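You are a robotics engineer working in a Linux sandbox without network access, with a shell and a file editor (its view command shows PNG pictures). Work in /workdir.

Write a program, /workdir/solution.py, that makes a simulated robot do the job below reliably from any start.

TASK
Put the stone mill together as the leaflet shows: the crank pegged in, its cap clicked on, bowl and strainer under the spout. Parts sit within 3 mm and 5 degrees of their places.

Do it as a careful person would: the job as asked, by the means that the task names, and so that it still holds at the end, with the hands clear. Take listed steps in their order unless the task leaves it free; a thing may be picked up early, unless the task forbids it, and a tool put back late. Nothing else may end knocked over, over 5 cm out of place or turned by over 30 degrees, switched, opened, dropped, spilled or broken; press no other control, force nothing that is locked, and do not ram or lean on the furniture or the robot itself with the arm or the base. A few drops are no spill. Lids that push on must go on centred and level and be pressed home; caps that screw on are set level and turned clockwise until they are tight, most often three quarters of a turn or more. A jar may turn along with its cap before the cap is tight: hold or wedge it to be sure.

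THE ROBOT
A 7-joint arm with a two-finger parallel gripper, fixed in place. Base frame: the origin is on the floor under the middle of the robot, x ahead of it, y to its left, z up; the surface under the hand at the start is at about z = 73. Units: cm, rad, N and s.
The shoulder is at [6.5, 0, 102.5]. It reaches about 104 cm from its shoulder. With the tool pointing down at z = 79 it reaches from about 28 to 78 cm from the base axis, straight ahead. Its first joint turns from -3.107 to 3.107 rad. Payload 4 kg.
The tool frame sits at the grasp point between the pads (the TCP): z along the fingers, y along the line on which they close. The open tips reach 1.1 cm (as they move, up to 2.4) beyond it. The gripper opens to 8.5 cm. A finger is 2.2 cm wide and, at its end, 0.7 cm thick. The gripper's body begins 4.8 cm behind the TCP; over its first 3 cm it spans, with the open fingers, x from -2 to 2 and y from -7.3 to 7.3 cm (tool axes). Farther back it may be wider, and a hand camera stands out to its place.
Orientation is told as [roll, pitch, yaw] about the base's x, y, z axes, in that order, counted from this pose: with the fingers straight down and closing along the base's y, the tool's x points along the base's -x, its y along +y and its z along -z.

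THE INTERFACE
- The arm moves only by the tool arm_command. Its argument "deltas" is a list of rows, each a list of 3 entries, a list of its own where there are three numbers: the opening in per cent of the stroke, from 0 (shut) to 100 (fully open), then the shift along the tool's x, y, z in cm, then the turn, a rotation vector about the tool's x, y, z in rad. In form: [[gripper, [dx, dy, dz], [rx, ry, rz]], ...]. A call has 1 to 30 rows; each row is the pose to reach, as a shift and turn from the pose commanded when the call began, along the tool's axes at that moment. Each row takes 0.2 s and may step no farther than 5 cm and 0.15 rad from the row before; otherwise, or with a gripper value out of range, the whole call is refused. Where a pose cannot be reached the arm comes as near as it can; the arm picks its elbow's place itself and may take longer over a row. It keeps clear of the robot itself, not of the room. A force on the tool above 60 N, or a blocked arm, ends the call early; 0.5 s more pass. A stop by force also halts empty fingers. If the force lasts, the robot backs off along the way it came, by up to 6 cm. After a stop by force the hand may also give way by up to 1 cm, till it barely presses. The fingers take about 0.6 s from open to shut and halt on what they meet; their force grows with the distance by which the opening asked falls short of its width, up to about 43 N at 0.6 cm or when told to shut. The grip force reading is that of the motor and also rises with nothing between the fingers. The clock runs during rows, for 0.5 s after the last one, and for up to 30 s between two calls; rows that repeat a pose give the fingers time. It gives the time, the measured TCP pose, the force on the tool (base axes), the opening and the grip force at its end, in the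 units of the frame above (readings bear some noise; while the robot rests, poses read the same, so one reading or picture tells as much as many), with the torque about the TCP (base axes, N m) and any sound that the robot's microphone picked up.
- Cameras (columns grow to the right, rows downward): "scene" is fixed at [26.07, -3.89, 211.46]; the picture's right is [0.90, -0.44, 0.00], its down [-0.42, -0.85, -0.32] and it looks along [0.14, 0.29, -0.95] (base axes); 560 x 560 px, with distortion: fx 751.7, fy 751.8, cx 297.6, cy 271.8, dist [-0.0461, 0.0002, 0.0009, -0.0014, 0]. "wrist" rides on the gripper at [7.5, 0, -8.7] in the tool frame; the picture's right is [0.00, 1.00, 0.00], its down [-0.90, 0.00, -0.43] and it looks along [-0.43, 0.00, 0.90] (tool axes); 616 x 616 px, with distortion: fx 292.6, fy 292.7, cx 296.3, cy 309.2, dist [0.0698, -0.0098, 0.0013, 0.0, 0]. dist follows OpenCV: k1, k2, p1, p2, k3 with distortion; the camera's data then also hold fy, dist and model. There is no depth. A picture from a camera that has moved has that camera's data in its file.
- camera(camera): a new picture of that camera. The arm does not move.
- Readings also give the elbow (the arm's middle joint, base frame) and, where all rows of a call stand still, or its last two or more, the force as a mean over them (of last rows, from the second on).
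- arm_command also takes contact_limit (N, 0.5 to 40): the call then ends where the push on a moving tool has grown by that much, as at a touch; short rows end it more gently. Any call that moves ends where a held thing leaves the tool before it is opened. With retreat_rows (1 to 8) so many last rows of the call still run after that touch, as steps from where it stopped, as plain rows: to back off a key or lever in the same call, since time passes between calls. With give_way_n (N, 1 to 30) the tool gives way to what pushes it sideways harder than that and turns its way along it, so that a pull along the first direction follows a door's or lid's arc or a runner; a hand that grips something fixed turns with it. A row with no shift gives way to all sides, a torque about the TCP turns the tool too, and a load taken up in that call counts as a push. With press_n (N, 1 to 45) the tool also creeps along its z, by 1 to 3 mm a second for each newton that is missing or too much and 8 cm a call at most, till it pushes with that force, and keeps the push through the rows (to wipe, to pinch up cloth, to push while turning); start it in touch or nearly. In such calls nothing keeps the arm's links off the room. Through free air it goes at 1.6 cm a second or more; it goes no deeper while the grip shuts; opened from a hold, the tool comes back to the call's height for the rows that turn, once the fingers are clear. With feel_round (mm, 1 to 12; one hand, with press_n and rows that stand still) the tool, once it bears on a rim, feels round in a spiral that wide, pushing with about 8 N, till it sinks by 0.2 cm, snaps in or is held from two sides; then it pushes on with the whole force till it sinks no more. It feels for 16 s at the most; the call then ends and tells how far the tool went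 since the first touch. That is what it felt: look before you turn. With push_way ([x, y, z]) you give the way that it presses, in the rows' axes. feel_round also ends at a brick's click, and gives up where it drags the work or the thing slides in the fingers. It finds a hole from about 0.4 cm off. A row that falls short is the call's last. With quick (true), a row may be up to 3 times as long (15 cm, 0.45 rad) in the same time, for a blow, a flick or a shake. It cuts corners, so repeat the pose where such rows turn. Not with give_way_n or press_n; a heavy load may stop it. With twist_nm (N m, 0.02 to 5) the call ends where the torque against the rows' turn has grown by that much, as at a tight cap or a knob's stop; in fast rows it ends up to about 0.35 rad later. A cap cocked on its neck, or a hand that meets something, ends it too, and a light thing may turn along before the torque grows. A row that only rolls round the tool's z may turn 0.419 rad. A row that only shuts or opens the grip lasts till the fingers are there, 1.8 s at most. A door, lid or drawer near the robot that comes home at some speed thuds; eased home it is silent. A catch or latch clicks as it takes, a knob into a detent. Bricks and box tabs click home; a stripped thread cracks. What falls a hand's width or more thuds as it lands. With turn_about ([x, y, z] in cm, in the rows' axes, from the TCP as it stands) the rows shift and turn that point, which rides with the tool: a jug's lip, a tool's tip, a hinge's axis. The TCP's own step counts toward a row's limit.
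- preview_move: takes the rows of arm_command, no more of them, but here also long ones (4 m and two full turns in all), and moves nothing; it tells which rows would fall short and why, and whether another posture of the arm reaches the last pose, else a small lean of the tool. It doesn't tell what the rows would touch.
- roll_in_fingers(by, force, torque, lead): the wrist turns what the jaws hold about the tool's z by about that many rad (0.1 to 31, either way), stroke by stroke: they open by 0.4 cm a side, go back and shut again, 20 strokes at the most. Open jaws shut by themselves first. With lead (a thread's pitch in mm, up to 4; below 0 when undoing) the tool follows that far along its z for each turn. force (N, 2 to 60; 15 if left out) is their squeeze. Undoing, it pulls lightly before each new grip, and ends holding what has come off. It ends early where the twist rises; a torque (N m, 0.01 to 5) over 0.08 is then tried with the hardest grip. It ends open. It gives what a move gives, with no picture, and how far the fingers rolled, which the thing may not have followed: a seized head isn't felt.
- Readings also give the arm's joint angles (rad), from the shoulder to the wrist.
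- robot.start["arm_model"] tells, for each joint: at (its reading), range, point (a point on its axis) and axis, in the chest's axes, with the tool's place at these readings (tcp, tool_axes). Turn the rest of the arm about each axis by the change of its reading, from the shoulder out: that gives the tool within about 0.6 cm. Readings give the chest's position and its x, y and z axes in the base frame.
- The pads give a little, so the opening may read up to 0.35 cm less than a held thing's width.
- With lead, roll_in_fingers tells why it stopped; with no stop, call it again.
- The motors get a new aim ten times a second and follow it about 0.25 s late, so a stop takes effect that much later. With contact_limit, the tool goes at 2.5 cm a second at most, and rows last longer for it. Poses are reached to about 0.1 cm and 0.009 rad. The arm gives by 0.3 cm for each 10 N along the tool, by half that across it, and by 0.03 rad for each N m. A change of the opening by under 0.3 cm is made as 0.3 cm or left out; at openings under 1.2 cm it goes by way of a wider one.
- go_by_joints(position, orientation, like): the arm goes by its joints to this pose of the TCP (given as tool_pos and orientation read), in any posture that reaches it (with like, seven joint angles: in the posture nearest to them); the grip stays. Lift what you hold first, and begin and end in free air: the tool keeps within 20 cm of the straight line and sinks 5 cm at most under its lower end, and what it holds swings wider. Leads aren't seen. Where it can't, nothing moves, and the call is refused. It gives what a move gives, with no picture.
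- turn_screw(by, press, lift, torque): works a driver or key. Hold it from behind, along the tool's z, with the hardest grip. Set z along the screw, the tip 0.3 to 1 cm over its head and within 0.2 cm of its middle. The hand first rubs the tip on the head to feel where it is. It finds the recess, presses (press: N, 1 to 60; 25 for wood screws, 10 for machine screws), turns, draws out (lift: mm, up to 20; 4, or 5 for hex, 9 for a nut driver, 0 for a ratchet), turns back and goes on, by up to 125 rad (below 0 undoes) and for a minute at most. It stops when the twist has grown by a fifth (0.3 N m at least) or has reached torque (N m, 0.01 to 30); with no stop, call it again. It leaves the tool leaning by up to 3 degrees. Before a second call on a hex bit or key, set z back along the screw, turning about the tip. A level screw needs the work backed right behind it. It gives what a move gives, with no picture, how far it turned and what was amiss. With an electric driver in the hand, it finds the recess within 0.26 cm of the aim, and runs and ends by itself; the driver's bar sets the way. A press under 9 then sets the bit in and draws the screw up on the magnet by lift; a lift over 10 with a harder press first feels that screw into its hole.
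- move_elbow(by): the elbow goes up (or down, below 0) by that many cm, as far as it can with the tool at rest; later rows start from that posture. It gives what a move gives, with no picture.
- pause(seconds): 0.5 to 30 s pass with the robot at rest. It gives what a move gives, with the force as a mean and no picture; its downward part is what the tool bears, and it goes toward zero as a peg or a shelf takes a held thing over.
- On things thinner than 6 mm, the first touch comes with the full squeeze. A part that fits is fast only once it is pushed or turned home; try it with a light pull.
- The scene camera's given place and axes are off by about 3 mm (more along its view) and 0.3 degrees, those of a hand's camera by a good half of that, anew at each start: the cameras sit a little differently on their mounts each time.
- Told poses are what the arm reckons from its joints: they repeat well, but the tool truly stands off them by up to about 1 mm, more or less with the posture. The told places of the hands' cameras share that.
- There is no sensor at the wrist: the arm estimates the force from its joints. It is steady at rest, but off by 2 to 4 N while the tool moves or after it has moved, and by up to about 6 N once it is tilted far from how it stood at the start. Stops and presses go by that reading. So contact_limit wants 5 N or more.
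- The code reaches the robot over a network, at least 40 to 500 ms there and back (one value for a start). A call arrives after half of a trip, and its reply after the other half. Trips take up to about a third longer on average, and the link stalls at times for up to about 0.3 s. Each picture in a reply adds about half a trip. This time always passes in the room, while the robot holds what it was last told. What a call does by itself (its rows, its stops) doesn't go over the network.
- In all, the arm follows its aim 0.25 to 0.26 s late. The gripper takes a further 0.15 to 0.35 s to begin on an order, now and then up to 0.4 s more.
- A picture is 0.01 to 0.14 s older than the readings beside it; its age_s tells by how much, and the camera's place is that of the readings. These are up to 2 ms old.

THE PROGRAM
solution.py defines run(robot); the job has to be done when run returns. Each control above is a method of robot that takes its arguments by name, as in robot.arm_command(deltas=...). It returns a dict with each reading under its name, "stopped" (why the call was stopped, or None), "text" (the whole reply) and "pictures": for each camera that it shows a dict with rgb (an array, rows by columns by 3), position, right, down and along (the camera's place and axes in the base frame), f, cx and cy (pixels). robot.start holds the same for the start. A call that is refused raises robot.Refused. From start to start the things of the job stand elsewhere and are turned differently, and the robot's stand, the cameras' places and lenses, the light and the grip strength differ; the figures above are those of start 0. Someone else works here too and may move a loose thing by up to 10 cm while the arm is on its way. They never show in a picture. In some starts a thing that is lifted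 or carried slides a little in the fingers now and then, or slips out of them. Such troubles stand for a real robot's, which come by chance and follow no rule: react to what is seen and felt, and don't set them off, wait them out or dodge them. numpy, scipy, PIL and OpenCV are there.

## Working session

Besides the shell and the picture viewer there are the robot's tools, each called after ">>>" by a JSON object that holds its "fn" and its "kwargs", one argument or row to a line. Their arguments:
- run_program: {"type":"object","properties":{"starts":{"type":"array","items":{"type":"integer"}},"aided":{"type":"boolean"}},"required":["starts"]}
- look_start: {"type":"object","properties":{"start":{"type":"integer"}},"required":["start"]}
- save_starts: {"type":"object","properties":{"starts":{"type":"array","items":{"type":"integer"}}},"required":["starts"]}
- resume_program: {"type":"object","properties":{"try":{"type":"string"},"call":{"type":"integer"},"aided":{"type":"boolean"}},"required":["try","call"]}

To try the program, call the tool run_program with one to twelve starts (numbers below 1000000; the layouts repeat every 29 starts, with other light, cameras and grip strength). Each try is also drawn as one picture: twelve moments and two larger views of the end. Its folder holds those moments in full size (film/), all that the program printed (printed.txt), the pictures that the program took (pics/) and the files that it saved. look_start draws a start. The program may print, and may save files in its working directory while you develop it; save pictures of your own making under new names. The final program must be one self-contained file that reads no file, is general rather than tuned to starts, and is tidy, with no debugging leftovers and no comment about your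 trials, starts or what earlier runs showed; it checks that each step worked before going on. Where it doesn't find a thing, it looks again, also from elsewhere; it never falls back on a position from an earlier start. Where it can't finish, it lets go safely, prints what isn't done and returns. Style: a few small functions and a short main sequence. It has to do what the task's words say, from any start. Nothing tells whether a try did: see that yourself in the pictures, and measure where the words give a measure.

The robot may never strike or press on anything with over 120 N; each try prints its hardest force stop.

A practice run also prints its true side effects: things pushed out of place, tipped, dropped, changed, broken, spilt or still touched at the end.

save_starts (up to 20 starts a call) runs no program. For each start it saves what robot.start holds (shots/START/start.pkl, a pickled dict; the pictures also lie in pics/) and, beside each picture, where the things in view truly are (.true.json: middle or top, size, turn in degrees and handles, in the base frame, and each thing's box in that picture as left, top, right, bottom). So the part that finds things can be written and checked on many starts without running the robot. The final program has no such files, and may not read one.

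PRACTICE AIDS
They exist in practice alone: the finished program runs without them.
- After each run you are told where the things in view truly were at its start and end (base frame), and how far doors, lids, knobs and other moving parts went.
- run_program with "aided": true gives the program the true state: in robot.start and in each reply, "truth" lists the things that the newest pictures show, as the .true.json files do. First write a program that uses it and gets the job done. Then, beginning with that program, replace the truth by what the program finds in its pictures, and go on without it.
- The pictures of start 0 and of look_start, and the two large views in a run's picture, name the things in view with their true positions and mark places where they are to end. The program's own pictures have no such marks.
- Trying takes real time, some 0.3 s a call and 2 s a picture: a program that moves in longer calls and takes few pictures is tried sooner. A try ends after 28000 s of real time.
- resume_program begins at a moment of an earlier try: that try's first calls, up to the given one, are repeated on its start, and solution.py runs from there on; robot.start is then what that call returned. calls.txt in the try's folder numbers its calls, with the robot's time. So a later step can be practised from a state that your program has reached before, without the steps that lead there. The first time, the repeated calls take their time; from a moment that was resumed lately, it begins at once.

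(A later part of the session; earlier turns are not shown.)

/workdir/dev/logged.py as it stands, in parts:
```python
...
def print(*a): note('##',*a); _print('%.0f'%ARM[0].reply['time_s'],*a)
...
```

>>> {"fn": "run_program", "kwargs": {
  "starts": [100,101,102,103,104,105,106,107,108,109,110,111]
}}

```text
start 100: the program ran to its end; ended at 660 s after 297 calls; force stops 0; side effects: none; picture: runs/039_start100/film.png
truly, at the start (base frame, cm): mill bed middle [55.3, 29.9, 78.9], turned -49.0 degrees; bronze bush middle [38.1, 21.0, 74.1], turned -6.0 degrees; pivot pin middle [21.1, 33.5, 75.6], turned -43.0 degrees; upper millstone middle [43.6, 52.9, 75.7], turned -102.0 degrees; crank arm middle [41.8, 16.7, 74.0], turned -145.0 degrees; locking peg middle [28.5, 43.8, 75.1], turned -101.0 degrees; crank spindle middle [27.2, 27.7, 77.7], turned -43.0 degrees; crank grip middle [14.0, 30.9, 75.5], turned -155.0 degrees; bean hopper middle [30.2, 18.3, 75.3], turned 73.0 degrees; soy milk bowl middle [71.3, 2.5, 75.1], turned -41.0 degrees; strainer middle [52.0, 1.1, 74.4], turned 66.0 degrees; spindle cap middle [30.2, 35.1, 73.7], turned 73.0 degrees; peg block middle [26.2, 28.7, 74.2], turned -43.0 degrees
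truly, at the end (base frame, cm): mill bed middle [55.3, 29.9, 78.9], turned -49.0 degrees; upper millstone middle [51.6, 34.0, 87.5], turned -49.0 degrees; crank arm middle [47.2, 39.0, 87.9], turned -49.0 degrees; locking peg middle [49.3, 36.6, 89.4], turned -124.0 degrees; crank grip middle [45.1, 41.3, 91.8], turned -134.0 degrees; bean hopper middle [53.4, 31.9, 91.3], turned 73.0 degrees; soy milk bowl middle [61.2, 22.9, 76.6], turned 19.0 degrees; strainer middle [62.3, 21.7, 78.2], turned -49.0 degrees; spindle cap middle [45.1, 41.4, 95.2], turned 62.0 degrees; peg block middle [26.1, 28.7, 74.2], turned -44.0 degrees; red cake box lid flap middle [20.5, 43.6, 73.1], turned to 0.0 degrees (shut 90.0, open 0.0); mill leaflet middle [76.8, 42.0, 86.3], turned -37.0 degrees; red cake box lid middle [13.7, 50.4, 73.1], turned to 0.0 degrees (shut 90.0, open 0.0); red cake box left lid wing middle [20.3, 56.6, 73.1], turned to 0.0 degrees (shut 90.0, open 0.0); red cake box right lid wing middle [7.5, 43.7, 73.1], turned to 0.0 degrees (shut 90.0, open 0.0)
truly, parts that move: red cake box lid flap turns from 90 (shut) to 0 (open) degrees: 0 at the start, 0 to 0 on the way, 0 at the end; red cake box right lid wing turns from 90 (shut) to 0 (open) degrees: 0 at the start, 0 to 0 on the way, 0 at the end; red cake box lid turns from 90 (shut) to 0 (open) degrees: 0 at the start, 0 to 0 on the way, 0 at the end; red cake box left lid wing turns from 90 (shut) to 0 (open) degrees: 0 at the start, 0 to 0 on the way, 0 at the end; red cake box right back ear turns from 90 (shut) to 0 (open) degrees: 0 at the start, 0 to 0 on the way, 0 at the end
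The mill is put together.

start 101: the program ran to its end; ended at 646 s after 298 calls; force stops 0; side effects: none; picture: runs/039_start101/film.png
truly, at the start (base frame, cm): mill bed middle [49.1, 37.9, 78.9], turned -43.0 degrees; bronze bush middle [42.2, 22.3, 74.1], turned 178.0 degrees; pivot pin middle [26.6, 35.7, 75.6], turned -42.0 degrees; upper millstone middle [31.5, 56.1, 75.7], turned -121.0 degrees; crank arm middle [41.2, 12.2, 74.0], turned -100.0 degrees; locking peg middle [25.1, 27.8, 75.1], turned 166.0 degrees; crank spindle middle [32.8, 30.1, 77.7], turned -42.0 degrees; crank grip middle [44.6, 0.8, 75.5], turned 46.0 degrees; bean hopper middle [22.1, 21.2, 75.3], turned -148.0 degrees; soy milk bowl middle [71.0, 5.6, 75.1], turned -52.0 degrees; strainer middle [55.7, -0.6, 74.4], turned 58.0 degrees; spindle cap middle [18.3, 33.6, 73.7], turned -137.0 degrees; peg block middle [31.8, 31.0, 74.2], turned -42.0 degrees; red cake box lid flap middle [16.9, 47.1, 73.1], turned to 0.0 degrees (shut 90.0, open 0.0)
truly, at the end (base frame, cm): mill bed middle [49.1, 37.9, 78.9], turned -43.0 degrees; upper millstone middle [45.1, 41.6, 87.5], turned -43.0 degrees; crank arm middle [40.2, 46.2, 87.9], turned -43.0 degrees; locking peg middle [42.5, 44.0, 89.4], turned 161.0 degrees; crank grip middle [37.9, 48.4, 91.8], turned 106.0 degrees; bean hopper middle [47.0, 39.8, 91.3], turned -161.0 degrees; soy milk bowl middle [55.8, 31.7, 76.6], turned 60.0 degrees; strainer middle [56.9, 30.7, 78.2], turned -43.0 degrees; spindle cap middle [37.8, 48.4, 95.2], turned -154.0 degrees; peg block middle [31.5, 31.1, 74.2], turned -42.0 degrees; red cake box lid flap middle [16.9, 47.1, 73.1], turned to 0.0 degrees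 (shut 90.0, open 0.0); red cake box lid middle [10.1, 53.9, 73.1], turned to 0.0 degrees (shut 90.0, open 0.0); red cake box left lid wing middle [16.8, 60.1, 73.1], turned to 0.0 degrees (shut 90.0, open 0.0); red cake box right lid wing middle [3.9, 47.3, 73.1], turned to 0.0 degrees (shut 90.0, open 0.0); yellow mooncake middle [22.6, 69.7, 74.9], turned 6.0 degrees
truly, parts that move: red cake box lid flap turns from 90 (shut) to 0 (open) degrees: 0 at the start, 0 to 0 on the way, 0 at the end; red cake box right lid wing turns from 90 (shut) to 0 (open) degrees: 0 at the start, 0 to 0 on the way, 0 at the end; red cake box lid turns from 90 (shut) to 0 (open) degrees: 0 at the start, 0 to 0 on the way, 0 at the end; red cake box left lid wing turns from 90 (shut) to 0 (open) degrees: 0 at the start, 0 to 0 on the way, 0 at the end
The mill is put together.

start 102: the program ran to its end; ended at 769 s after 359 calls; force stops 0; side effects: none; picture: runs/039_start102/film.png
truly, at the start (base frame, cm): mill bed middle [48.8, 37.8, 78.9], turned -51.0 degrees; bronze bush middle [16.8, 35.4, 74.1], turned 137.0 degrees; pivot pin middle [21.7, 42.8, 75.6], turned -49.0 degrees; upper millstone middle [36.7, 64.7, 75.7], turned 168.0 degrees; crank arm middle [35.2, 24.7, 74.0], turned -176.0 degrees; locking peg middle [27.8, 45.4, 75.1], turned -46.0 degrees; crank spindle middle [27.2, 36.4, 77.7], turned -49.0 degrees; crank grip middle [40.6, 12.9, 75.5], turned 121.0 degrees; bean hopper middle [5.6, 47.3, 75.6], turned 165.0 degrees; soy milk bowl middle [72.2, 17.3, 75.1], turned -65.0 degrees; strainer middle [61.1, 8.0, 74.4], turned -48.0 degrees; spindle cap middle [31.4, 52.8, 73.7], turned 57.0 degrees; peg block middle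 [26.3, 37.5, 74.2], turned -49.0 degrees; red cake box lid flap middle [9.6, 50.7, 73.1], turned to -0.0 degrees (shut 90.0, open 0.0); red cake box left lid wing middle [11.7, 63.6, 73.1], turned to 0.0 degrees (shut 90.0, open 0.0); red cake box lid middle [4.0, 58.6, 73.1], turned to -0.0 degrees (shut 90.0, open 0.0)
truly, at the end (base frame, cm): mill bed middle [48.8, 37.8, 78.9], turned -51.0 degrees; upper millstone middle [45.3, 42.2, 87.5], turned -50.0 degrees; crank arm middle [41.1, 47.5, 87.9], turned -53.0 degrees; locking peg middle [43.0, 44.9, 89.4], turned -62.0 degrees; crank spindle middle [39.2, 49.9, 91.1], turned -54.0 degrees; crank grip middle [39.2, 50.0, 91.8], turned 168.0 degrees; bean hopper middle [47.1, 40.2, 91.3], turned 126.0 degrees; soy milk bowl middle [54.5, 30.8, 76.6], turned 19.0 degrees; strainer middle [55.5, 29.6, 78.2], turned -52.0 degrees; spindle cap middle [39.2, 50.0, 95.2], turned -13.0 degrees; peg block middle [26.3, 37.5, 74.2], turned -49.0 degrees; red cake box lid flap middle [9.6, 50.7, 73.2], turned to -0.0 degrees (shut 90.0, open 0.0)
truly, parts that move: red cake box lid flap turns from 90 (shut) to 0 (open) degrees: -0 at the start, -0 to -0 on the way, -0 at the end; red cake box left lid wing turns from 90 (shut) to 0 (open) degrees: 0 at the start, 0 to 0 on the way, -0 at the end; red cake box lid turns from 90 (shut) to 0 (open) degrees: -0 at the start, -0 to -0 on the way, 0 at the end; red cake box right lid wing turns from 90 (shut) to 0 (open) degrees: 0 at the start, 0 to 0 on the way, 0 at the end
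stone: it slipped out of the fingers
The mill is put together.

start 103: the program ran to its end; ended at 667 s after 346 calls; force stops 0; side effects: none; picture: runs/039_start103/film.png
truly, at the start (base frame, cm): mill bed middle [45.4, 36.8, 78.9], turned -35.0 degrees; bronze bush middle [35.1, 18.9, 74.1], turned -44.0 degrees; pivot pin middle [12.2, 44.6, 75.6], turned -48.0 degrees; upper millstone middle [28.2, 55.0, 75.7], turned 36.0 degrees; crank arm middle [28.3, 27.7, 74.0], turned -158.0 degrees; locking peg middle [27.2, 66.1, 75.1], turned 35.0 degrees; crank spindle middle [17.9, 38.4, 77.7], turned -48.0 degrees; crank grip middle [29.4, 18.4, 75.5], turned -88.0 degrees; bean hopper middle [16.7, 46.8, 75.3], turned 43.0 degrees; soy milk bowl middle [57.9, 9.4, 75.1], turned -30.0 degrees; strainer middle [48.4, 0.3, 74.4], turned -48.0 degrees; spindle cap middle [41.9, 18.1, 73.7], turned -55.0 degrees
truly, at the end (base frame, cm): mill bed middle [45.4, 36.8, 78.9], turned -35.0 degrees; upper millstone middle [40.9, 40.1, 87.5], turned -34.0 degrees; crank arm middle [35.4, 43.9, 87.9], turned -36.0 degrees; locking peg middle [38.0, 42.0, 89.4], turned 8.0 degrees; crank grip middle [32.9, 45.7, 91.8], turned 43.0 degrees; bean hopper middle [43.2, 38.5, 91.3], turned 18.0 degrees; soy milk bowl middle [53.1, 31.6, 76.6], turned 57.0 degrees; strainer middle [54.4, 30.7, 78.2], turned -35.0 degrees; spindle cap middle [32.8, 45.7, 95.2], turned -29.0 degrees; peg block middle [17.0, 39.4, 74.2], turned -47.0 degrees; red cake box lid flap middle [9.9, 54.2, 73.1], turned to 0.0 degrees (shut 90.0, open 0.0)
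truly, parts that move: red cake box lid flap turns from 90 (shut) to 0 (open) degrees: 0 at the start, 0 to 0 on the way, 0 at the end; red cake box left lid wing turns from 90 (shut) to 0 (open) degrees: 0 at the start, 0 to 0 on the way, 0 at the end; red cake box right lid wing turns from 90 (shut) to 0 (open) degrees: 0 at the start, 0 to 0 on the way, 0 at the end; red cake box lid turns from 90 (shut) to 0 (open) degrees: 0 at the start, 0 to 0 on the way, 0 at the end
crank: these have been moved: grip
The mill is put together.

start 104: the program ran to its end; ended at 609 s after 299 calls; force stops 0; side effects: none; picture: runs/039_start104/film.png
truly, at the start (base frame, cm): mill bed middle [48.2, 42.1, 78.9], turned -53.0 degrees; bronze bush middle [7.5, 42.7, 74.1], turned -71.0 degrees; pivot pin middle [13.9, 49.4, 75.6], turned -58.0 degrees; upper millstone middle [24.9, 57.1, 75.7], turned -108.0 degrees; crank arm middle [40.1, 26.8, 74.0], turned -51.0 degrees; locking peg middle [37.7, 65.1, 75.1], turned 133.0 degrees; crank spindle middle [18.4, 42.3, 77.7], turned -58.0 degrees; crank grip middle [35.6, 20.8, 75.5], turned -27.0 degrees; bean hopper middle [30.5, 35.2, 75.3], turned -71.0 degrees; soy milk bowl middle [69.0, 27.1, 75.1], turned -79.0 degrees; strainer middle [55.1, 9.1, 74.4], turned -63.0 degrees; spindle cap middle [59.4, 21.4, 73.7], turned -150.0 degrees; peg block middle [17.7, 43.4, 74.2], turned -58.0 degrees
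truly, at the end (base frame, cm): mill bed middle [48.2, 42.1, 78.9], turned -53.0 degrees; upper millstone middle [44.9, 46.5, 87.5], turned -53.0 degrees; crank arm middle [40.9, 51.9, 87.9], turned -54.0 degrees; locking peg middle [42.8, 49.3, 89.4], turned 117.0 degrees; crank grip middle [39.1, 54.3, 91.8], turned 21.0 degrees; bean hopper middle [46.5, 44.3, 91.3], turned -104.0 degrees; soy milk bowl middle [53.9, 34.5, 76.6], turned -56.0 degrees; strainer middle [54.8, 33.4, 78.2], turned -53.0 degrees; spindle cap middle [39.0, 54.4, 95.2], turned -107.0 degrees; peg block middle [17.8, 43.4, 74.2], turned -58.0 degrees; red cake box lid flap middle [13.4, 57.7, 73.1], turned to 0.0 degrees (shut 90.0, open 0.0); mill leaflet middle [58.2, 66.2, 86.3], turned -49.0 degrees
truly, parts that move: red cake box lid flap turns from 90 (shut) to 0 (open) degrees: 0 at the start, 0 to 0 on the way, 0 at the end; red cake box left lid wing turns from 90 (shut) to 0 (open) degrees: 0 at the start, 0 to 0 on the way, 0 at the end; red cake box right lid wing turns from 90 (shut) to 0 (open) degrees: 0 at the start, 0 to 0 on the way, 0 at the end; red cake box lid turns from 90 (shut) to 0 (open) degrees: 0 at the start, 0 to 0 on the way, 0 at the end
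The mill is put together.

start 105: the program ran to its end; ended at 620 s after 326 calls; force stops 0; side effects: none; picture: runs/039_start105/film.png
truly, at the start (base frame, cm): mill bed middle [43.3, 50.8, 78.9], turned -56.0 degrees; bronze bush middle [25.2, 45.8, 74.1], turned -151.0 degrees; pivot pin middle [11.2, 51.5, 75.6], turned -45.0 degrees; upper millstone middle [26.6, 70.2, 75.7], turned -62.0 degrees; crank arm middle [38.0, 31.0, 74.0], turned 160.0 degrees; locking peg middle [11.2, 45.6, 75.1], turned -32.0 degrees; crank spindle middle [17.1, 45.5, 77.7], turned -45.0 degrees; crank grip middle [57.5, 27.3, 75.5], turned -44.0 degrees; bean hopper middle [13.8, 37.5, 75.3], turned -108.0 degrees; soy milk bowl middle [68.1, 32.7, 75.1], turned 108.0 degrees; strainer middle [49.4, 15.6, 74.4], turned 80.0 degrees; spindle cap middle [27.1, 33.2, 73.7], turned 150.0 degrees; peg block middle [16.1, 46.5, 74.2], turned -45.0 degrees; red cake box lid flap middle [9.9, 61.2, 73.1], turned to 0.0 degrees (shut 90.0, open 0.0); red cake box right lid wing middle [-3.1, 61.4, 73.1], turned to 0.0 degrees (shut 90.0, open 0.0); red cake box lid middle [3.1, 68.1, 73.1], turned to 0.0 degrees (shut 90.0, open 0.0)
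truly, at the end (base frame, cm): mill bed middle [43.3, 50.8, 78.9], turned -56.0 degrees; upper millstone middle [40.3, 55.4, 87.5], turned -56.0 degrees; crank arm middle [36.6, 61.0, 87.9], turned -58.0 degrees; locking peg middle [38.3, 58.3, 89.4], turned -4.0 degrees; crank spindle middle [34.9, 63.6, 91.1], turned -52.0 degrees; crank grip middle [35.0, 63.6, 91.8], turned 7.0 degrees; bean hopper middle [41.9, 53.2, 91.3], turned -129.0 degrees; soy milk bowl middle [48.5, 43.1, 76.6], turned 162.0 degrees; strainer middle [49.4, 41.8, 78.2], turned -56.0 degrees; spindle cap middle [34.9, 63.7, 95.2], turned 166.0 degrees; peg block middle [16.2, 46.5, 74.2], turned -45.0 degrees; red cake box lid flap middle [9.9, 61.2, 73.1], turned to 0.0 degrees (shut 90.0, open 0.0); mill leaflet middle [63.9, 64.1, 86.3], turned -41.0 degrees; red cake box lid middle [3.1, 68.1, 73.1], turned to 0.0 degrees (shut 90.0, open 0.0); red cake box left lid wing middle [9.7, 74.3, 73.1], turned to 0.0 degrees (shut 90.0, open 0.0)
truly, parts that move: red cake box lid flap turns from 90 (shut) to 0 (open) degrees: 0 at the start, 0 to 0 on the way, 0 at the end; red cake box right lid wing turns from 90 (shut) to 0 (open) degrees: 0 at the start, 0 to 0 on the way, 0 at the end; red cake box lid turns from 90 (shut) to 0 (open) degrees: 0 at the start, 0 to 0 on the way, 0 at the end; red cake box left lid wing turns from 90 (shut) to 0 (open) degrees: 0 at the start, 0 to 0 on the way, 0 at the end
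The mill is put together.

start 106: the program ran to its end; ended at 676 s after 309 calls; force stops 0; side effects: none; picture: runs/039_start106/film.png
truly, at the start (base frame, cm): mill bed middle [58.2, 41.8, 78.9], turned -44.0 degrees; bronze bush middle [50.0, 27.4, 74.1], turned 119.0 degrees; pivot pin middle [21.2, 50.9, 75.6], turned -45.0 degrees; upper millstone middle [34.2, 66.3, 75.7], turned -38.0 degrees; crank arm middle [28.9, 34.2, 74.0], turned -53.0 degrees; locking peg middle [39.1, 33.3, 75.1], turned 166.0 degrees; crank spindle middle [27.2, 45.1, 77.7], turned -45.0 degrees; crank grip middle [36.6, 46.3, 75.5], turned 159.0 degrees; bean hopper middle [39.9, 21.1, 75.3], turned 38.0 degrees; soy milk bowl middle [77.3, 26.8, 75.1], turned 23.0 degrees; strainer middle [52.5, 13.8, 74.4], turned 49.0 degrees; spindle cap middle [36.6, 54.2, 73.7], turned -106.0 degrees; peg block middle [26.2, 46.0, 74.2], turned -45.0 degrees
truly, at the end (base frame, cm): mill bed middle [58.2, 41.8, 78.9], turned -44.0 degrees; upper millstone middle [54.3, 45.7, 87.5], turned -43.0 degrees; crank arm middle [49.5, 50.3, 87.9], turned -45.0 degrees; locking peg middle [51.8, 48.1, 89.4], turned 166.0 degrees; crank grip middle [47.4, 52.5, 91.8], turned -177.0 degrees; bean hopper middle [56.3, 43.8, 91.3], turned 55.0 degrees; soy milk bowl middle [65.1, 35.4, 76.6], turned 71.0 degrees; strainer middle [66.2, 34.3, 78.2], turned -44.0 degrees; spindle cap middle [47.2, 52.5, 95.2], turned -98.0 degrees; peg block middle [26.3, 45.9, 74.2], turned -45.0 degrees; mill leaflet middle [64.1, 70.3, 86.3], turned -43.0 degrees; red cake box lid flap middle [16.9, 61.2, 73.1], turned to 0.0 degrees (shut 90.0, open 0.0)
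truly, parts that move: red cake box lid flap turns from 90 (shut) to 0 (open) degrees: 0 at the start, 0 to 0 on the way, 0 at the end; red cake box right lid wing turns from 90 (shut) to 0 (open) degrees: 0 at the start, 0 to 0 on the way, 0 at the end; red cake box lid turns from 90 (shut) to 0 (open) degrees: 0 at the start, 0 to 0 on the way, 0 at the end; red cake box left lid wing turns from 90 (shut) to 0 (open) degrees: 0 at the start, 0 to 0 on the way, 0 at the end
The mill is put together.

start 107: the program ran to its end; ended at 664 s after 341 calls; force stops 0; side effects: none; picture: runs/039_start107/film.png
truly, at the start (base frame, cm): mill bed middle [44.0, 41.2, 78.9], turned -45.0 degrees; bronze bush middle [48.4, 53.9, 74.1], turned 160.0 degrees; pivot pin middle [14.7, 47.9, 75.6], turned -45.0 degrees; upper millstone middle [31.7, 63.2, 75.7], turned 175.0 degrees; crank arm middle [10.4, 44.4, 74.0], turned -45.0 degrees; locking peg middle [6.5, 41.4, 75.1], turned -66.0 degrees; crank spindle middle [20.6, 42.0, 77.7], turned -45.0 degrees; crank grip middle [15.6, 37.2, 75.5], turned -170.0 degrees; bean hopper middle [29.1, 35.2, 75.3], turned 179.0 degrees; soy milk bowl middle [64.0, 10.0, 75.1], turned -98.0 degrees; strainer middle [34.6, 21.6, 74.4], turned -171.0 degrees; spindle cap middle [49.6, 11.4, 73.7], turned -35.0 degrees
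truly, at the end (base frame, cm): mill bed middle [44.0, 41.2, 78.9], turned -45.0 degrees; upper millstone middle [40.1, 45.1, 87.5], turned -45.0 degrees; crank arm middle [35.4, 49.9, 87.9], turned -46.0 degrees; locking peg middle [37.7, 47.6, 89.4], turned -107.0 degrees; crank grip middle [33.3, 52.0, 91.8], turned -180.0 degrees; bean hopper middle [42.1, 43.2, 91.3], turned 148.0 degrees; soy milk bowl middle [50.7, 34.6, 76.6], turned 178.0 degrees; strainer middle [51.8, 33.6, 78.2], turned -45.0 degrees; spindle cap middle [33.2, 52.1, 95.2], turned 40.0 degrees; peg block middle [20.0, 42.9, 74.2], turned -45.0 degrees; red cake box lid flap middle [13.4, 57.7, 73.1], turned to 0.0 degrees (shut 90.0, open 0.0)
truly, parts that move: red cake box lid flap turns from 90 (shut) to 0 (open) degrees: 0 at the start, 0 to 0 on the way, 0 at the end; red cake box left lid wing turns from 90 (shut) to 0 (open) degrees: 0 at the start, 0 to 0 on the way, 0 at the end; red cake box lid turns from 90 (shut) to 0 (open) degrees: 0 at the start, 0 to 0 on the way, 0 at the end; red cake box right lid wing turns from 90 (shut) to 0 (open) degrees: 0 at the start, 0 to 0 on the way, 0 at the end
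pin: these have been moved: block
The mill is put together.

start 108: the program ran to its end; ended at 638 s after 318 calls; force stops 0; side effects: none; picture: runs/039_start108/film.png
truly, at the start (base frame, cm): mill bed middle [55.5, 42.3, 78.9], turned -68.0 degrees; bronze bush middle [36.9, 32.3, 74.1], turned 119.0 degrees; pivot pin middle [23.4, 46.2, 75.6], turned -41.0 degrees; upper millstone middle [42.7, 67.8, 75.7], turned -53.0 degrees; crank arm middle [33.2, 28.7, 74.0], turned -45.0 degrees; locking peg middle [38.4, 18.2, 75.1], turned 39.0 degrees; crank spindle middle [29.8, 40.7, 77.7], turned -41.0 degrees; crank grip middle [40.8, 24.1, 75.5], turned -53.0 degrees; bean hopper middle [17.3, 52.6, 75.6], turned -144.0 degrees; soy milk bowl middle [77.3, 15.9, 75.1], turned 63.0 degrees; strainer middle [49.4, 15.6, 74.4], turned 116.0 degrees; spindle cap middle [43.0, 29.2, 73.7], turned 179.0 degrees
truly, at the end (base frame, cm): mill bed middle [55.5, 42.3, 78.9], turned -68.0 degrees; upper millstone middle [53.4, 47.4, 87.5], turned -69.0 degrees; crank arm middle [51.0, 53.7, 87.9], turned -68.0 degrees; locking peg middle [52.2, 50.7, 89.4], turned 61.0 degrees; crank spindle middle [49.9, 56.6, 91.1], turned -41.0 degrees; crank grip middle [49.8, 56.7, 91.8], turned -22.0 degrees; bean hopper middle [54.4, 44.9, 91.3], turned 179.0 degrees; soy milk bowl middle [58.8, 33.8, 76.6], turned -167.0 degrees; strainer middle [59.4, 32.4, 78.2], turned -68.0 degrees; spindle cap middle [49.8, 56.7, 95.2], turned -164.0 degrees; peg block middle [28.5, 41.7, 74.2], turned -41.0 degrees; red cake box lid flap middle [17.3, 54.9, 73.2], turned to -0.1 degrees (shut 90.0, open 0.0)
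truly, parts that move: red cake box lid flap turns from 90 (shut) to 0 (open) degrees: -0 at the start, -0.1 to -0 on the way, -0.1 at the end; red cake box right lid wing turns from 90 (shut) to 0 (open) degrees: 0 at the start, 0 to 0 on the way, -0 at the end; red cake box left lid wing turns from 90 (shut) to 0 (open) degrees: 0 at the start, 0 to 0 on the way, 0 at the end; red cake box lid turns from 90 (shut) to 0 (open) degrees: 0 at the start, 0 to 0 on the way, 0 at the end
The mill is put together.

start 109: the program ran to its end; ended at 630 s after 323 calls; force stops 0; side effects: none; picture: runs/039_start109/film.png
truly, at the start (base frame, cm): mill bed middle [55.5, 44.7, 78.9], turned -43.0 degrees; pivot pin middle [26.7, 44.3, 75.6], turned -71.0 degrees; upper millstone middle [34.9, 57.7, 75.7], turned 47.0 degrees; crank arm middle [42.7, 28.1, 74.0], turned -67.0 degrees; locking peg middle [28.9, 50.8, 75.1], turned 176.0 degrees; crank spindle middle [29.4, 36.3, 77.7], turned -71.0 degrees; crank grip middle [43.0, 17.3, 75.5], turned 1.0 degrees; bean hopper middle [14.9, 45.8, 75.3], turned 159.0 degrees; soy milk bowl middle [76.7, 18.7, 75.1], turned -131.0 degrees; strainer middle [57.7, 15.8, 74.4], turned -40.0 degrees; spindle cap middle [53.0, 25.0, 73.7], turned 56.0 degrees; peg block middle [28.9, 37.6, 74.2], turned -71.0 degrees; red cake box lid flap middle [20.5, 57.7, 73.1], turned to 0.0 degrees (shut 90.0, open 0.0); red cake box right lid wing middle [7.5, 57.9, 73.1], turned to 0.0 degrees (shut 90.0, open 0.0); red cake box lid middle [13.7, 64.5, 73.1], turned to 0.0 degrees (shut 90.0, open 0.0); red cake box left lid wing middle [20.3, 70.7, 73.1], turned to 0.0 degrees (shut 90.0, open 0.0)
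truly, at the end (base frame, cm): mill bed middle [55.5, 44.7, 78.9], turned -43.0 degrees; upper millstone middle [51.5, 48.5, 87.5], turned -43.0 degrees; crank arm middle [46.6, 53.1, 87.9], turned -43.0 degrees; locking peg middle [48.9, 50.9, 89.4], turned 158.0 degrees; crank grip middle [44.4, 55.1, 91.8], turned 54.0 degrees; bean hopper middle [53.5, 46.6, 91.3], turned 129.0 degrees; soy milk bowl middle [62.3, 38.4, 76.6], turned -81.0 degrees; strainer middle [63.4, 37.4, 78.2], turned -42.0 degrees; spindle cap middle [44.3, 55.2, 95.2], turned 100.0 degrees; peg block middle [28.9, 37.6, 74.2], turned -71.0 degrees; red cake box lid flap middle [20.5, 57.7, 73.1], turned to 0.0 degrees (shut 90.0, open 0.0); mill leaflet middle [80.0, 54.5, 86.3], turned -51.0 degrees; red cake box lid middle [13.7, 64.5, 73.1], turned to 0.0 degrees (shut 90.0, open 0.0); red cake box left lid wing middle [20.3, 70.7, 73.1], turned to 0.0 degrees (shut 90.0, open 0.0)
truly, parts that move: red cake box lid flap turns from 90 (shut) to 0 (open) degrees: 0 at the start, 0 to 0 on the way, 0 at the end; red cake box right lid wing turns from 90 (shut) to 0 (open) degrees: 0 at the start, 0 to 0 on the way, 0 at the end; red cake box lid turns from 90 (shut) to 0 (open) degrees: 0 at the start, 0 to 0 on the way, 0 at the end; red cake box left lid wing turns from 90 (shut) to 0 (open) degrees: 0 at the start, 0 to 0 on the way, 0 at the end; red cake box right back ear turns from 90 (shut) to 0 (open) degrees: 0 at the start, 0 to 0 on the way, 0 at the end
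strainer: it slipped out of the fingers
The mill is put together.

start 110: the program ran to its end; ended at 720 s after 344 calls; force stops 0; side effects: none; picture: runs/039_start110/film.png
truly, at the start (base frame, cm): mill bed middle [49.5, 43.5, 78.9], turned -48.0 degrees; bronze bush middle [27.1, 58.2, 74.1], turned 90.0 degrees; pivot pin middle [15.6, 46.4, 75.6], turned -44.0 degrees; upper millstone middle [33.3, 66.9, 75.7], turned -169.0 degrees; crank arm middle [16.5, 36.0, 74.0], turned -50.0 degrees; locking peg middle [32.7, 32.8, 75.1], turned 59.0 degrees; crank spindle middle [21.6, 40.5, 77.7], turned -44.0 degrees; crank grip middle [21.5, 64.2, 75.5], turned -126.0 degrees; bean hopper middle [25.2, 37.1, 76.5], turned -44.0 degrees; soy milk bowl middle [65.5, 20.2, 75.1], turned 149.0 degrees; strainer middle [50.3, 14.8, 74.4], turned -134.0 degrees; spindle cap middle [31.0, 55.4, 73.7], turned -46.0 degrees; peg block middle [20.6, 41.5, 74.2], turned -44.0 degrees; red cake box lid flap middle [13.4, 57.7, 73.1], turned to 0.0 degrees (shut 90.0, open 0.0)
truly, at the end (base frame, cm): mill bed middle [49.5, 43.5, 78.9], turned -48.0 degrees; upper millstone middle [45.8, 47.6, 87.5], turned -50.0 degrees; crank arm middle [41.3, 52.7, 87.9], turned -48.0 degrees; locking peg middle [43.5, 50.3, 89.4], turned 63.0 degrees; crank grip middle [39.2, 55.0, 91.8], turned -116.0 degrees; bean hopper middle [47.4, 45.6, 91.3], turned -61.0 degrees; soy milk bowl middle [55.4, 36.6, 76.6], turned -152.0 degrees; strainer middle [56.5, 35.6, 78.2], turned -48.0 degrees; spindle cap middle [39.2, 55.1, 95.2], turned -128.0 degrees; peg block middle [20.6, 41.4, 74.2], turned -44.0 degrees; red cake box lid flap middle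 [13.4, 57.7, 73.1], turned to 0.0 degrees (shut 90.0, open 0.0); mill leaflet middle [73.7, 55.9, 86.3], turned -43.0 degrees
truly, parts that move: red cake box lid flap turns from 90 (shut) to 0 (open) degrees: 0 at the start, 0 to 0 on the way, 0 at the end; red cake box left lid wing turns from 90 (shut) to 0 (open) degrees: 0 at the start, 0 to 0 on the way, 0 at the end; red cake box lid turns from 90 (shut) to 0 (open) degrees: 0 at the start, 0 to 0 on the way, 0 at the end; red cake box right lid wing turns from 90 (shut) to 0 (open) degrees: 0 at the start, 0 to 0 on the way, 0 at the end
stone: the fingers met something
The mill is put together.

start 111: the program ran to its end; ended at 627 s after 326 calls; force stops 0; side effects: none; picture: runs/039_start111/film.png
truly, at the start (base frame, cm): mill bed middle [50.3, 41.5, 78.9], turned 55.0 degrees; bronze bush middle [38.2, 25.8, 74.1], turned -1.0 degrees; pivot pin middle [18.2, 44.4, 75.6], turned -45.0 degrees; upper millstone middle [37.4, 63.5, 75.7], turned 66.0 degrees; crank arm middle [21.1, 32.4, 74.0], turned 128.0 degrees; locking peg middle [27.1, 47.6, 75.1], turned 105.0 degrees; crank spindle middle [24.2, 38.5, 77.7], turned -45.0 degrees; crank grip middle [31.7, 24.5, 75.5], turned 88.0 degrees; bean hopper middle [20.3, 60.3, 75.6], turned -125.0 degrees; soy milk bowl middle [78.3, 21.4, 75.1], turned -12.0 degrees; strainer middle [65.1, 10.3, 74.4], turned 92.0 degrees; spindle cap middle [53.7, 22.6, 73.7], turned 83.0 degrees; peg block middle [23.2, 39.5, 74.2], turned -45.0 degrees; red cake box lid flap middle [16.9, 57.1, 73.1], turned to -0.0 degrees (shut 90.0, open 0.0); red cake box right lid wing middle [4.1, 54.8, 73.2], turned to 0.0 degrees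 (shut 90.0, open 0.0)
truly, at the end (base frame, cm): mill bed middle [50.3, 41.5, 78.9], turned 55.0 degrees; upper millstone middle [47.2, 36.9, 87.5], turned 54.0 degrees; crank arm middle [43.3, 31.4, 87.9], turned 56.0 degrees; locking peg middle [45.1, 34.0, 89.4], turned 83.0 degrees; crank grip middle [41.6, 28.8, 91.8], turned 84.0 degrees; bean hopper middle [48.8, 39.0, 91.3], turned -167.0 degrees; soy milk bowl middle [55.7, 49.0, 76.6], turned -30.0 degrees; strainer middle [56.6, 50.2, 78.2], turned 55.0 degrees; spindle cap middle [41.6, 28.7, 95.2], turned 134.0 degrees; peg block middle [23.4, 39.4, 74.2], turned -45.0 degrees; red cake box lid flap middle [16.9, 57.1, 73.2], turned to -0.0 degrees (shut 90.0, open 0.0); mill leaflet middle [68.2, 63.2, 86.3], turned -46.0 degrees; red cake box right lid wing middle [4.1, 54.8, 73.2], turned to -0.0 degrees (shut 90.0, open 0.0)
truly, parts that move: red cake box lid flap turns from 90 (shut) to 0 (open) degrees: -0 at the start, -0 to -0 on the way, -0 at the end; red cake box right lid wing turns from 90 (shut) to 0 (open) degrees: 0 at the start, 0 to 0 on the way, -0 at the end; red cake box lid turns from 90 (shut) to 0 (open) degrees: 0 at the start, 0 to 0 on the way, 0 at the end; red cake box left lid wing turns from 90 (shut) to 0 (open) degrees: 0 at the start, 0 to 0 on the way, 0 at the end
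The mill is put together.
```

```bash
cd /workdir; cat > dev/ends.py <<'E'
"""ends.py FILE: rows 'start bed(x y yaw) stone(x y yaw) crank(x y yaw) peg grip hopper bowl (x y each) strainer(x y yaw) cap(x y)'."""
import sys,numpy as np
NOM=dict(stone=0,crank=-6.72,peg=-3.55,grip=-9.78,hopper=2.7,bowl=14.7,strainer=14.7+1.5,cap=-9.78)
PAR=dict(stone='bed',crank='stone',peg='stone',grip='crank',hopper='stone',bowl='bed',strainer='bowl',cap='crank')
for line in open(sys.argv[1]):
    v=[float(a) for a in line.split()]; s=int(v.pop(0)); P={}; Yw={}
    for n in 'bed stone crank peg grip hopper bowl strainer cap'.split():
        P[n]=np.array([v.pop(0),v.pop(0)])
        if n in('bed','stone','crank','strainer'): Yw[n]=v.pop(0)
    h=lambda a: np.array([np.cos(np.radians(a)),np.sin(np.radians(a))])
    N=dict(NOM,bed=5.5)
    # the bed's yaw is told to 1 degree; take the best value within that rounding
    def offs(y): return {n:np.linalg.norm(P[n]-P['bed']-(N[n]-5.5)*h(y)) for n in NOM}
    told=offs(Yw['bed']); best=min((offs(Yw['bed']+d) for d in np.linspace(-.5,.5,11)),key=lambda o:max(o.values()))
    rel={n:np.linalg.norm(P[n]-P[p]-(N[n]-N[p])*h(Yw.get(p,Yw['bed']))) for n,p in PAR.items()}
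    w=lambda o:'%s %.2f'%(max(o,key=o.get),max(o.values()))
    print(s,'worst rel. parent:',w(rel),'| rel. bed as told:',w(told),'| within yaw rounding:',w(best),'| worst turn',max(abs(Yw[n]-Yw['bed']) for n in Yw),abs(Yw['crank']-Yw['stone']))
E
cat > dev/e039.txt <<'E'
100 55.3 29.9 -49 51.6 34.0 -49 47.2 39.0 -49 49.3 36.6 45.1 41.3 53.4 31.9 61.2 22.9 62.3 21.7 -49 45.1 41.4
101 49.1 37.9 -43 45.1 41.6 -43 40.2 46.2 -43 42.5 44.0 37.9 48.4 47.0 39.8 55.8 31.7 56.9 30.7 -43 37.8 48.4
102 48.8 37.8 -51 45.3 42.2 -50 41.1 47.5 -53 43.0 44.9 39.2 50.0 47.1 40.2 54.5 30.8 55.5 29.6 -52 39.2 50.0
103 45.4 36.8 -35 40.9 40.1 -34 35.4 43.9 -36 38.0 42.0 32.9 45.7 43.2 38.5 53.1 31.6 54.4 30.7 -35 32.8 45.7
104 48.2 42.1 -53 44.9 46.5 -53 40.9 51.9 -54 42.8 49.3 39.1 54.3 46.5 44.3 53.9 34.5 54.8 33.4 -53 39.0 54.4
105 43.3 50.8 -56 40.3 55.4 -56 36.6 61.0 -58 38.3 58.3 35.0 63.6 41.9 53.2 48.5 43.1 49.4 41.8 -56 34.9 63.7
106 58.2 41.8 -44 54.3 45.7 -43 49.5 50.3 -45 51.8 48.1 47.4 52.5 56.3 43.8 65.1 35.4 66.2 34.3 -44 47.2 52.5
107 44.0 41.2 -45 40.1 45.1 -45 35.4 49.9 -46 37.7 47.6 33.3 52.0 42.1 43.2 50.7 34.6 51.8 33.6 -45 33.2 52.1
108 55.5 42.3 -68 53.4 47.4 -69 51.0 53.7 -68 52.2 50.7 49.8 56.7 54.4 44.9 58.8 33.8 59.4 32.4 -68 49.8 56.7
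109 55.5 44.7 -43 51.5 48.5 -43 46.6 53.1 -43 48.9 50.9 44.4 55.1 53.5 46.6 62.3 38.4 63.4 37.4 -42 44.3 55.2
110 49.5 43.5 -48 45.8 47.6 -50 41.3 52.7 -48 43.5 50.3 39.2 55.0 47.4 45.6 55.4 36.6 56.5 35.6 -48 39.2 55.1
111 50.3 41.5 55 47.2 36.9 54 43.3 31.4 56 45.1 34.0 41.6 28.8 48.8 39.0 55.7 49.0 56.6 50.2 55 41.6 28.7
E
python3 dev/ends.py dev/e039.txt; ls runs/039_start110 runs/039_start110/film; cat runs/039_start110/calls.txt | sed -n 60,150p | cut -c1-160 | head -5
```

```text
100 worst rel. parent: bowl 0.15 | rel. bed as told: grip 0.22 | within yaw rounding: bowl 0.18 | worst turn 0.0 0.0
101 worst rel. parent: cap 0.20 | rel. bed as told: cap 0.15 | within yaw rounding: cap 0.15 | worst turn 0.0 0.0
102 worst rel. parent: crank 0.19 | rel. bed as told: grip 0.33 | within yaw rounding: grip 0.26 | worst turn 2.0 3.0
103 worst rel. parent: bowl 0.18 | rel. bed as told: strainer 0.24 | within yaw rounding: grip 0.21 | worst turn 1.0 2.0
104 worst rel. parent: bowl 0.30 | rel. bed as told: bowl 0.30 | within yaw rounding: bowl 0.30 | worst turn 1.0 1.0
105 worst rel. parent: cap 0.13 | rel. bed as told: grip 0.28 | within yaw rounding: strainer 0.20 | worst turn 2.0 2.0
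106 worst rel. parent: bowl 0.28 | rel. bed as told: strainer 0.31 | within yaw rounding: grip 0.29 | worst turn 1.0 2.0
107 worst rel. parent: bowl 0.22 | rel. bed as told: strainer 0.24 | within yaw rounding: bowl 0.20 | worst turn 1.0 1.0
108 worst rel. parent: grip 0.17 | rel. bed as told: grip 0.23 | within yaw rounding: grip 0.21 | worst turn 1.0 1.0
109 worst rel. parent: grip 0.09 | rel. bed as told: cap 0.08 | within yaw rounding: cap 0.08 | worst turn 1.0 0.0
110 worst rel. parent: bowl 0.26 | rel. bed as told: bowl 0.26 | within yaw rounding: hopper 0.24 | worst turn 2.0 2.0
111 worst rel. parent: cap 0.16 | rel. bed as told: cap 0.29 | within yaw rounding: cap 0.24 | worst turn 1.0 2.0
runs/039_start110:
calls.txt
film
film.png
pics
printed.txt
solution.py

runs/039_start110/film:
00_0s.png
01_30s.png
02_74s.png
03_103s.png
04_138s.png
05_172s.png
06_241s.png
07_301s.png
08_385s.png
09_478s.png
10_598s.png
11_720s.png
60 141.7 s camera
61 146.2 s arm_command
62 146.5 s camera
63 149.8 s arm_command
64 150.1 s camera
```

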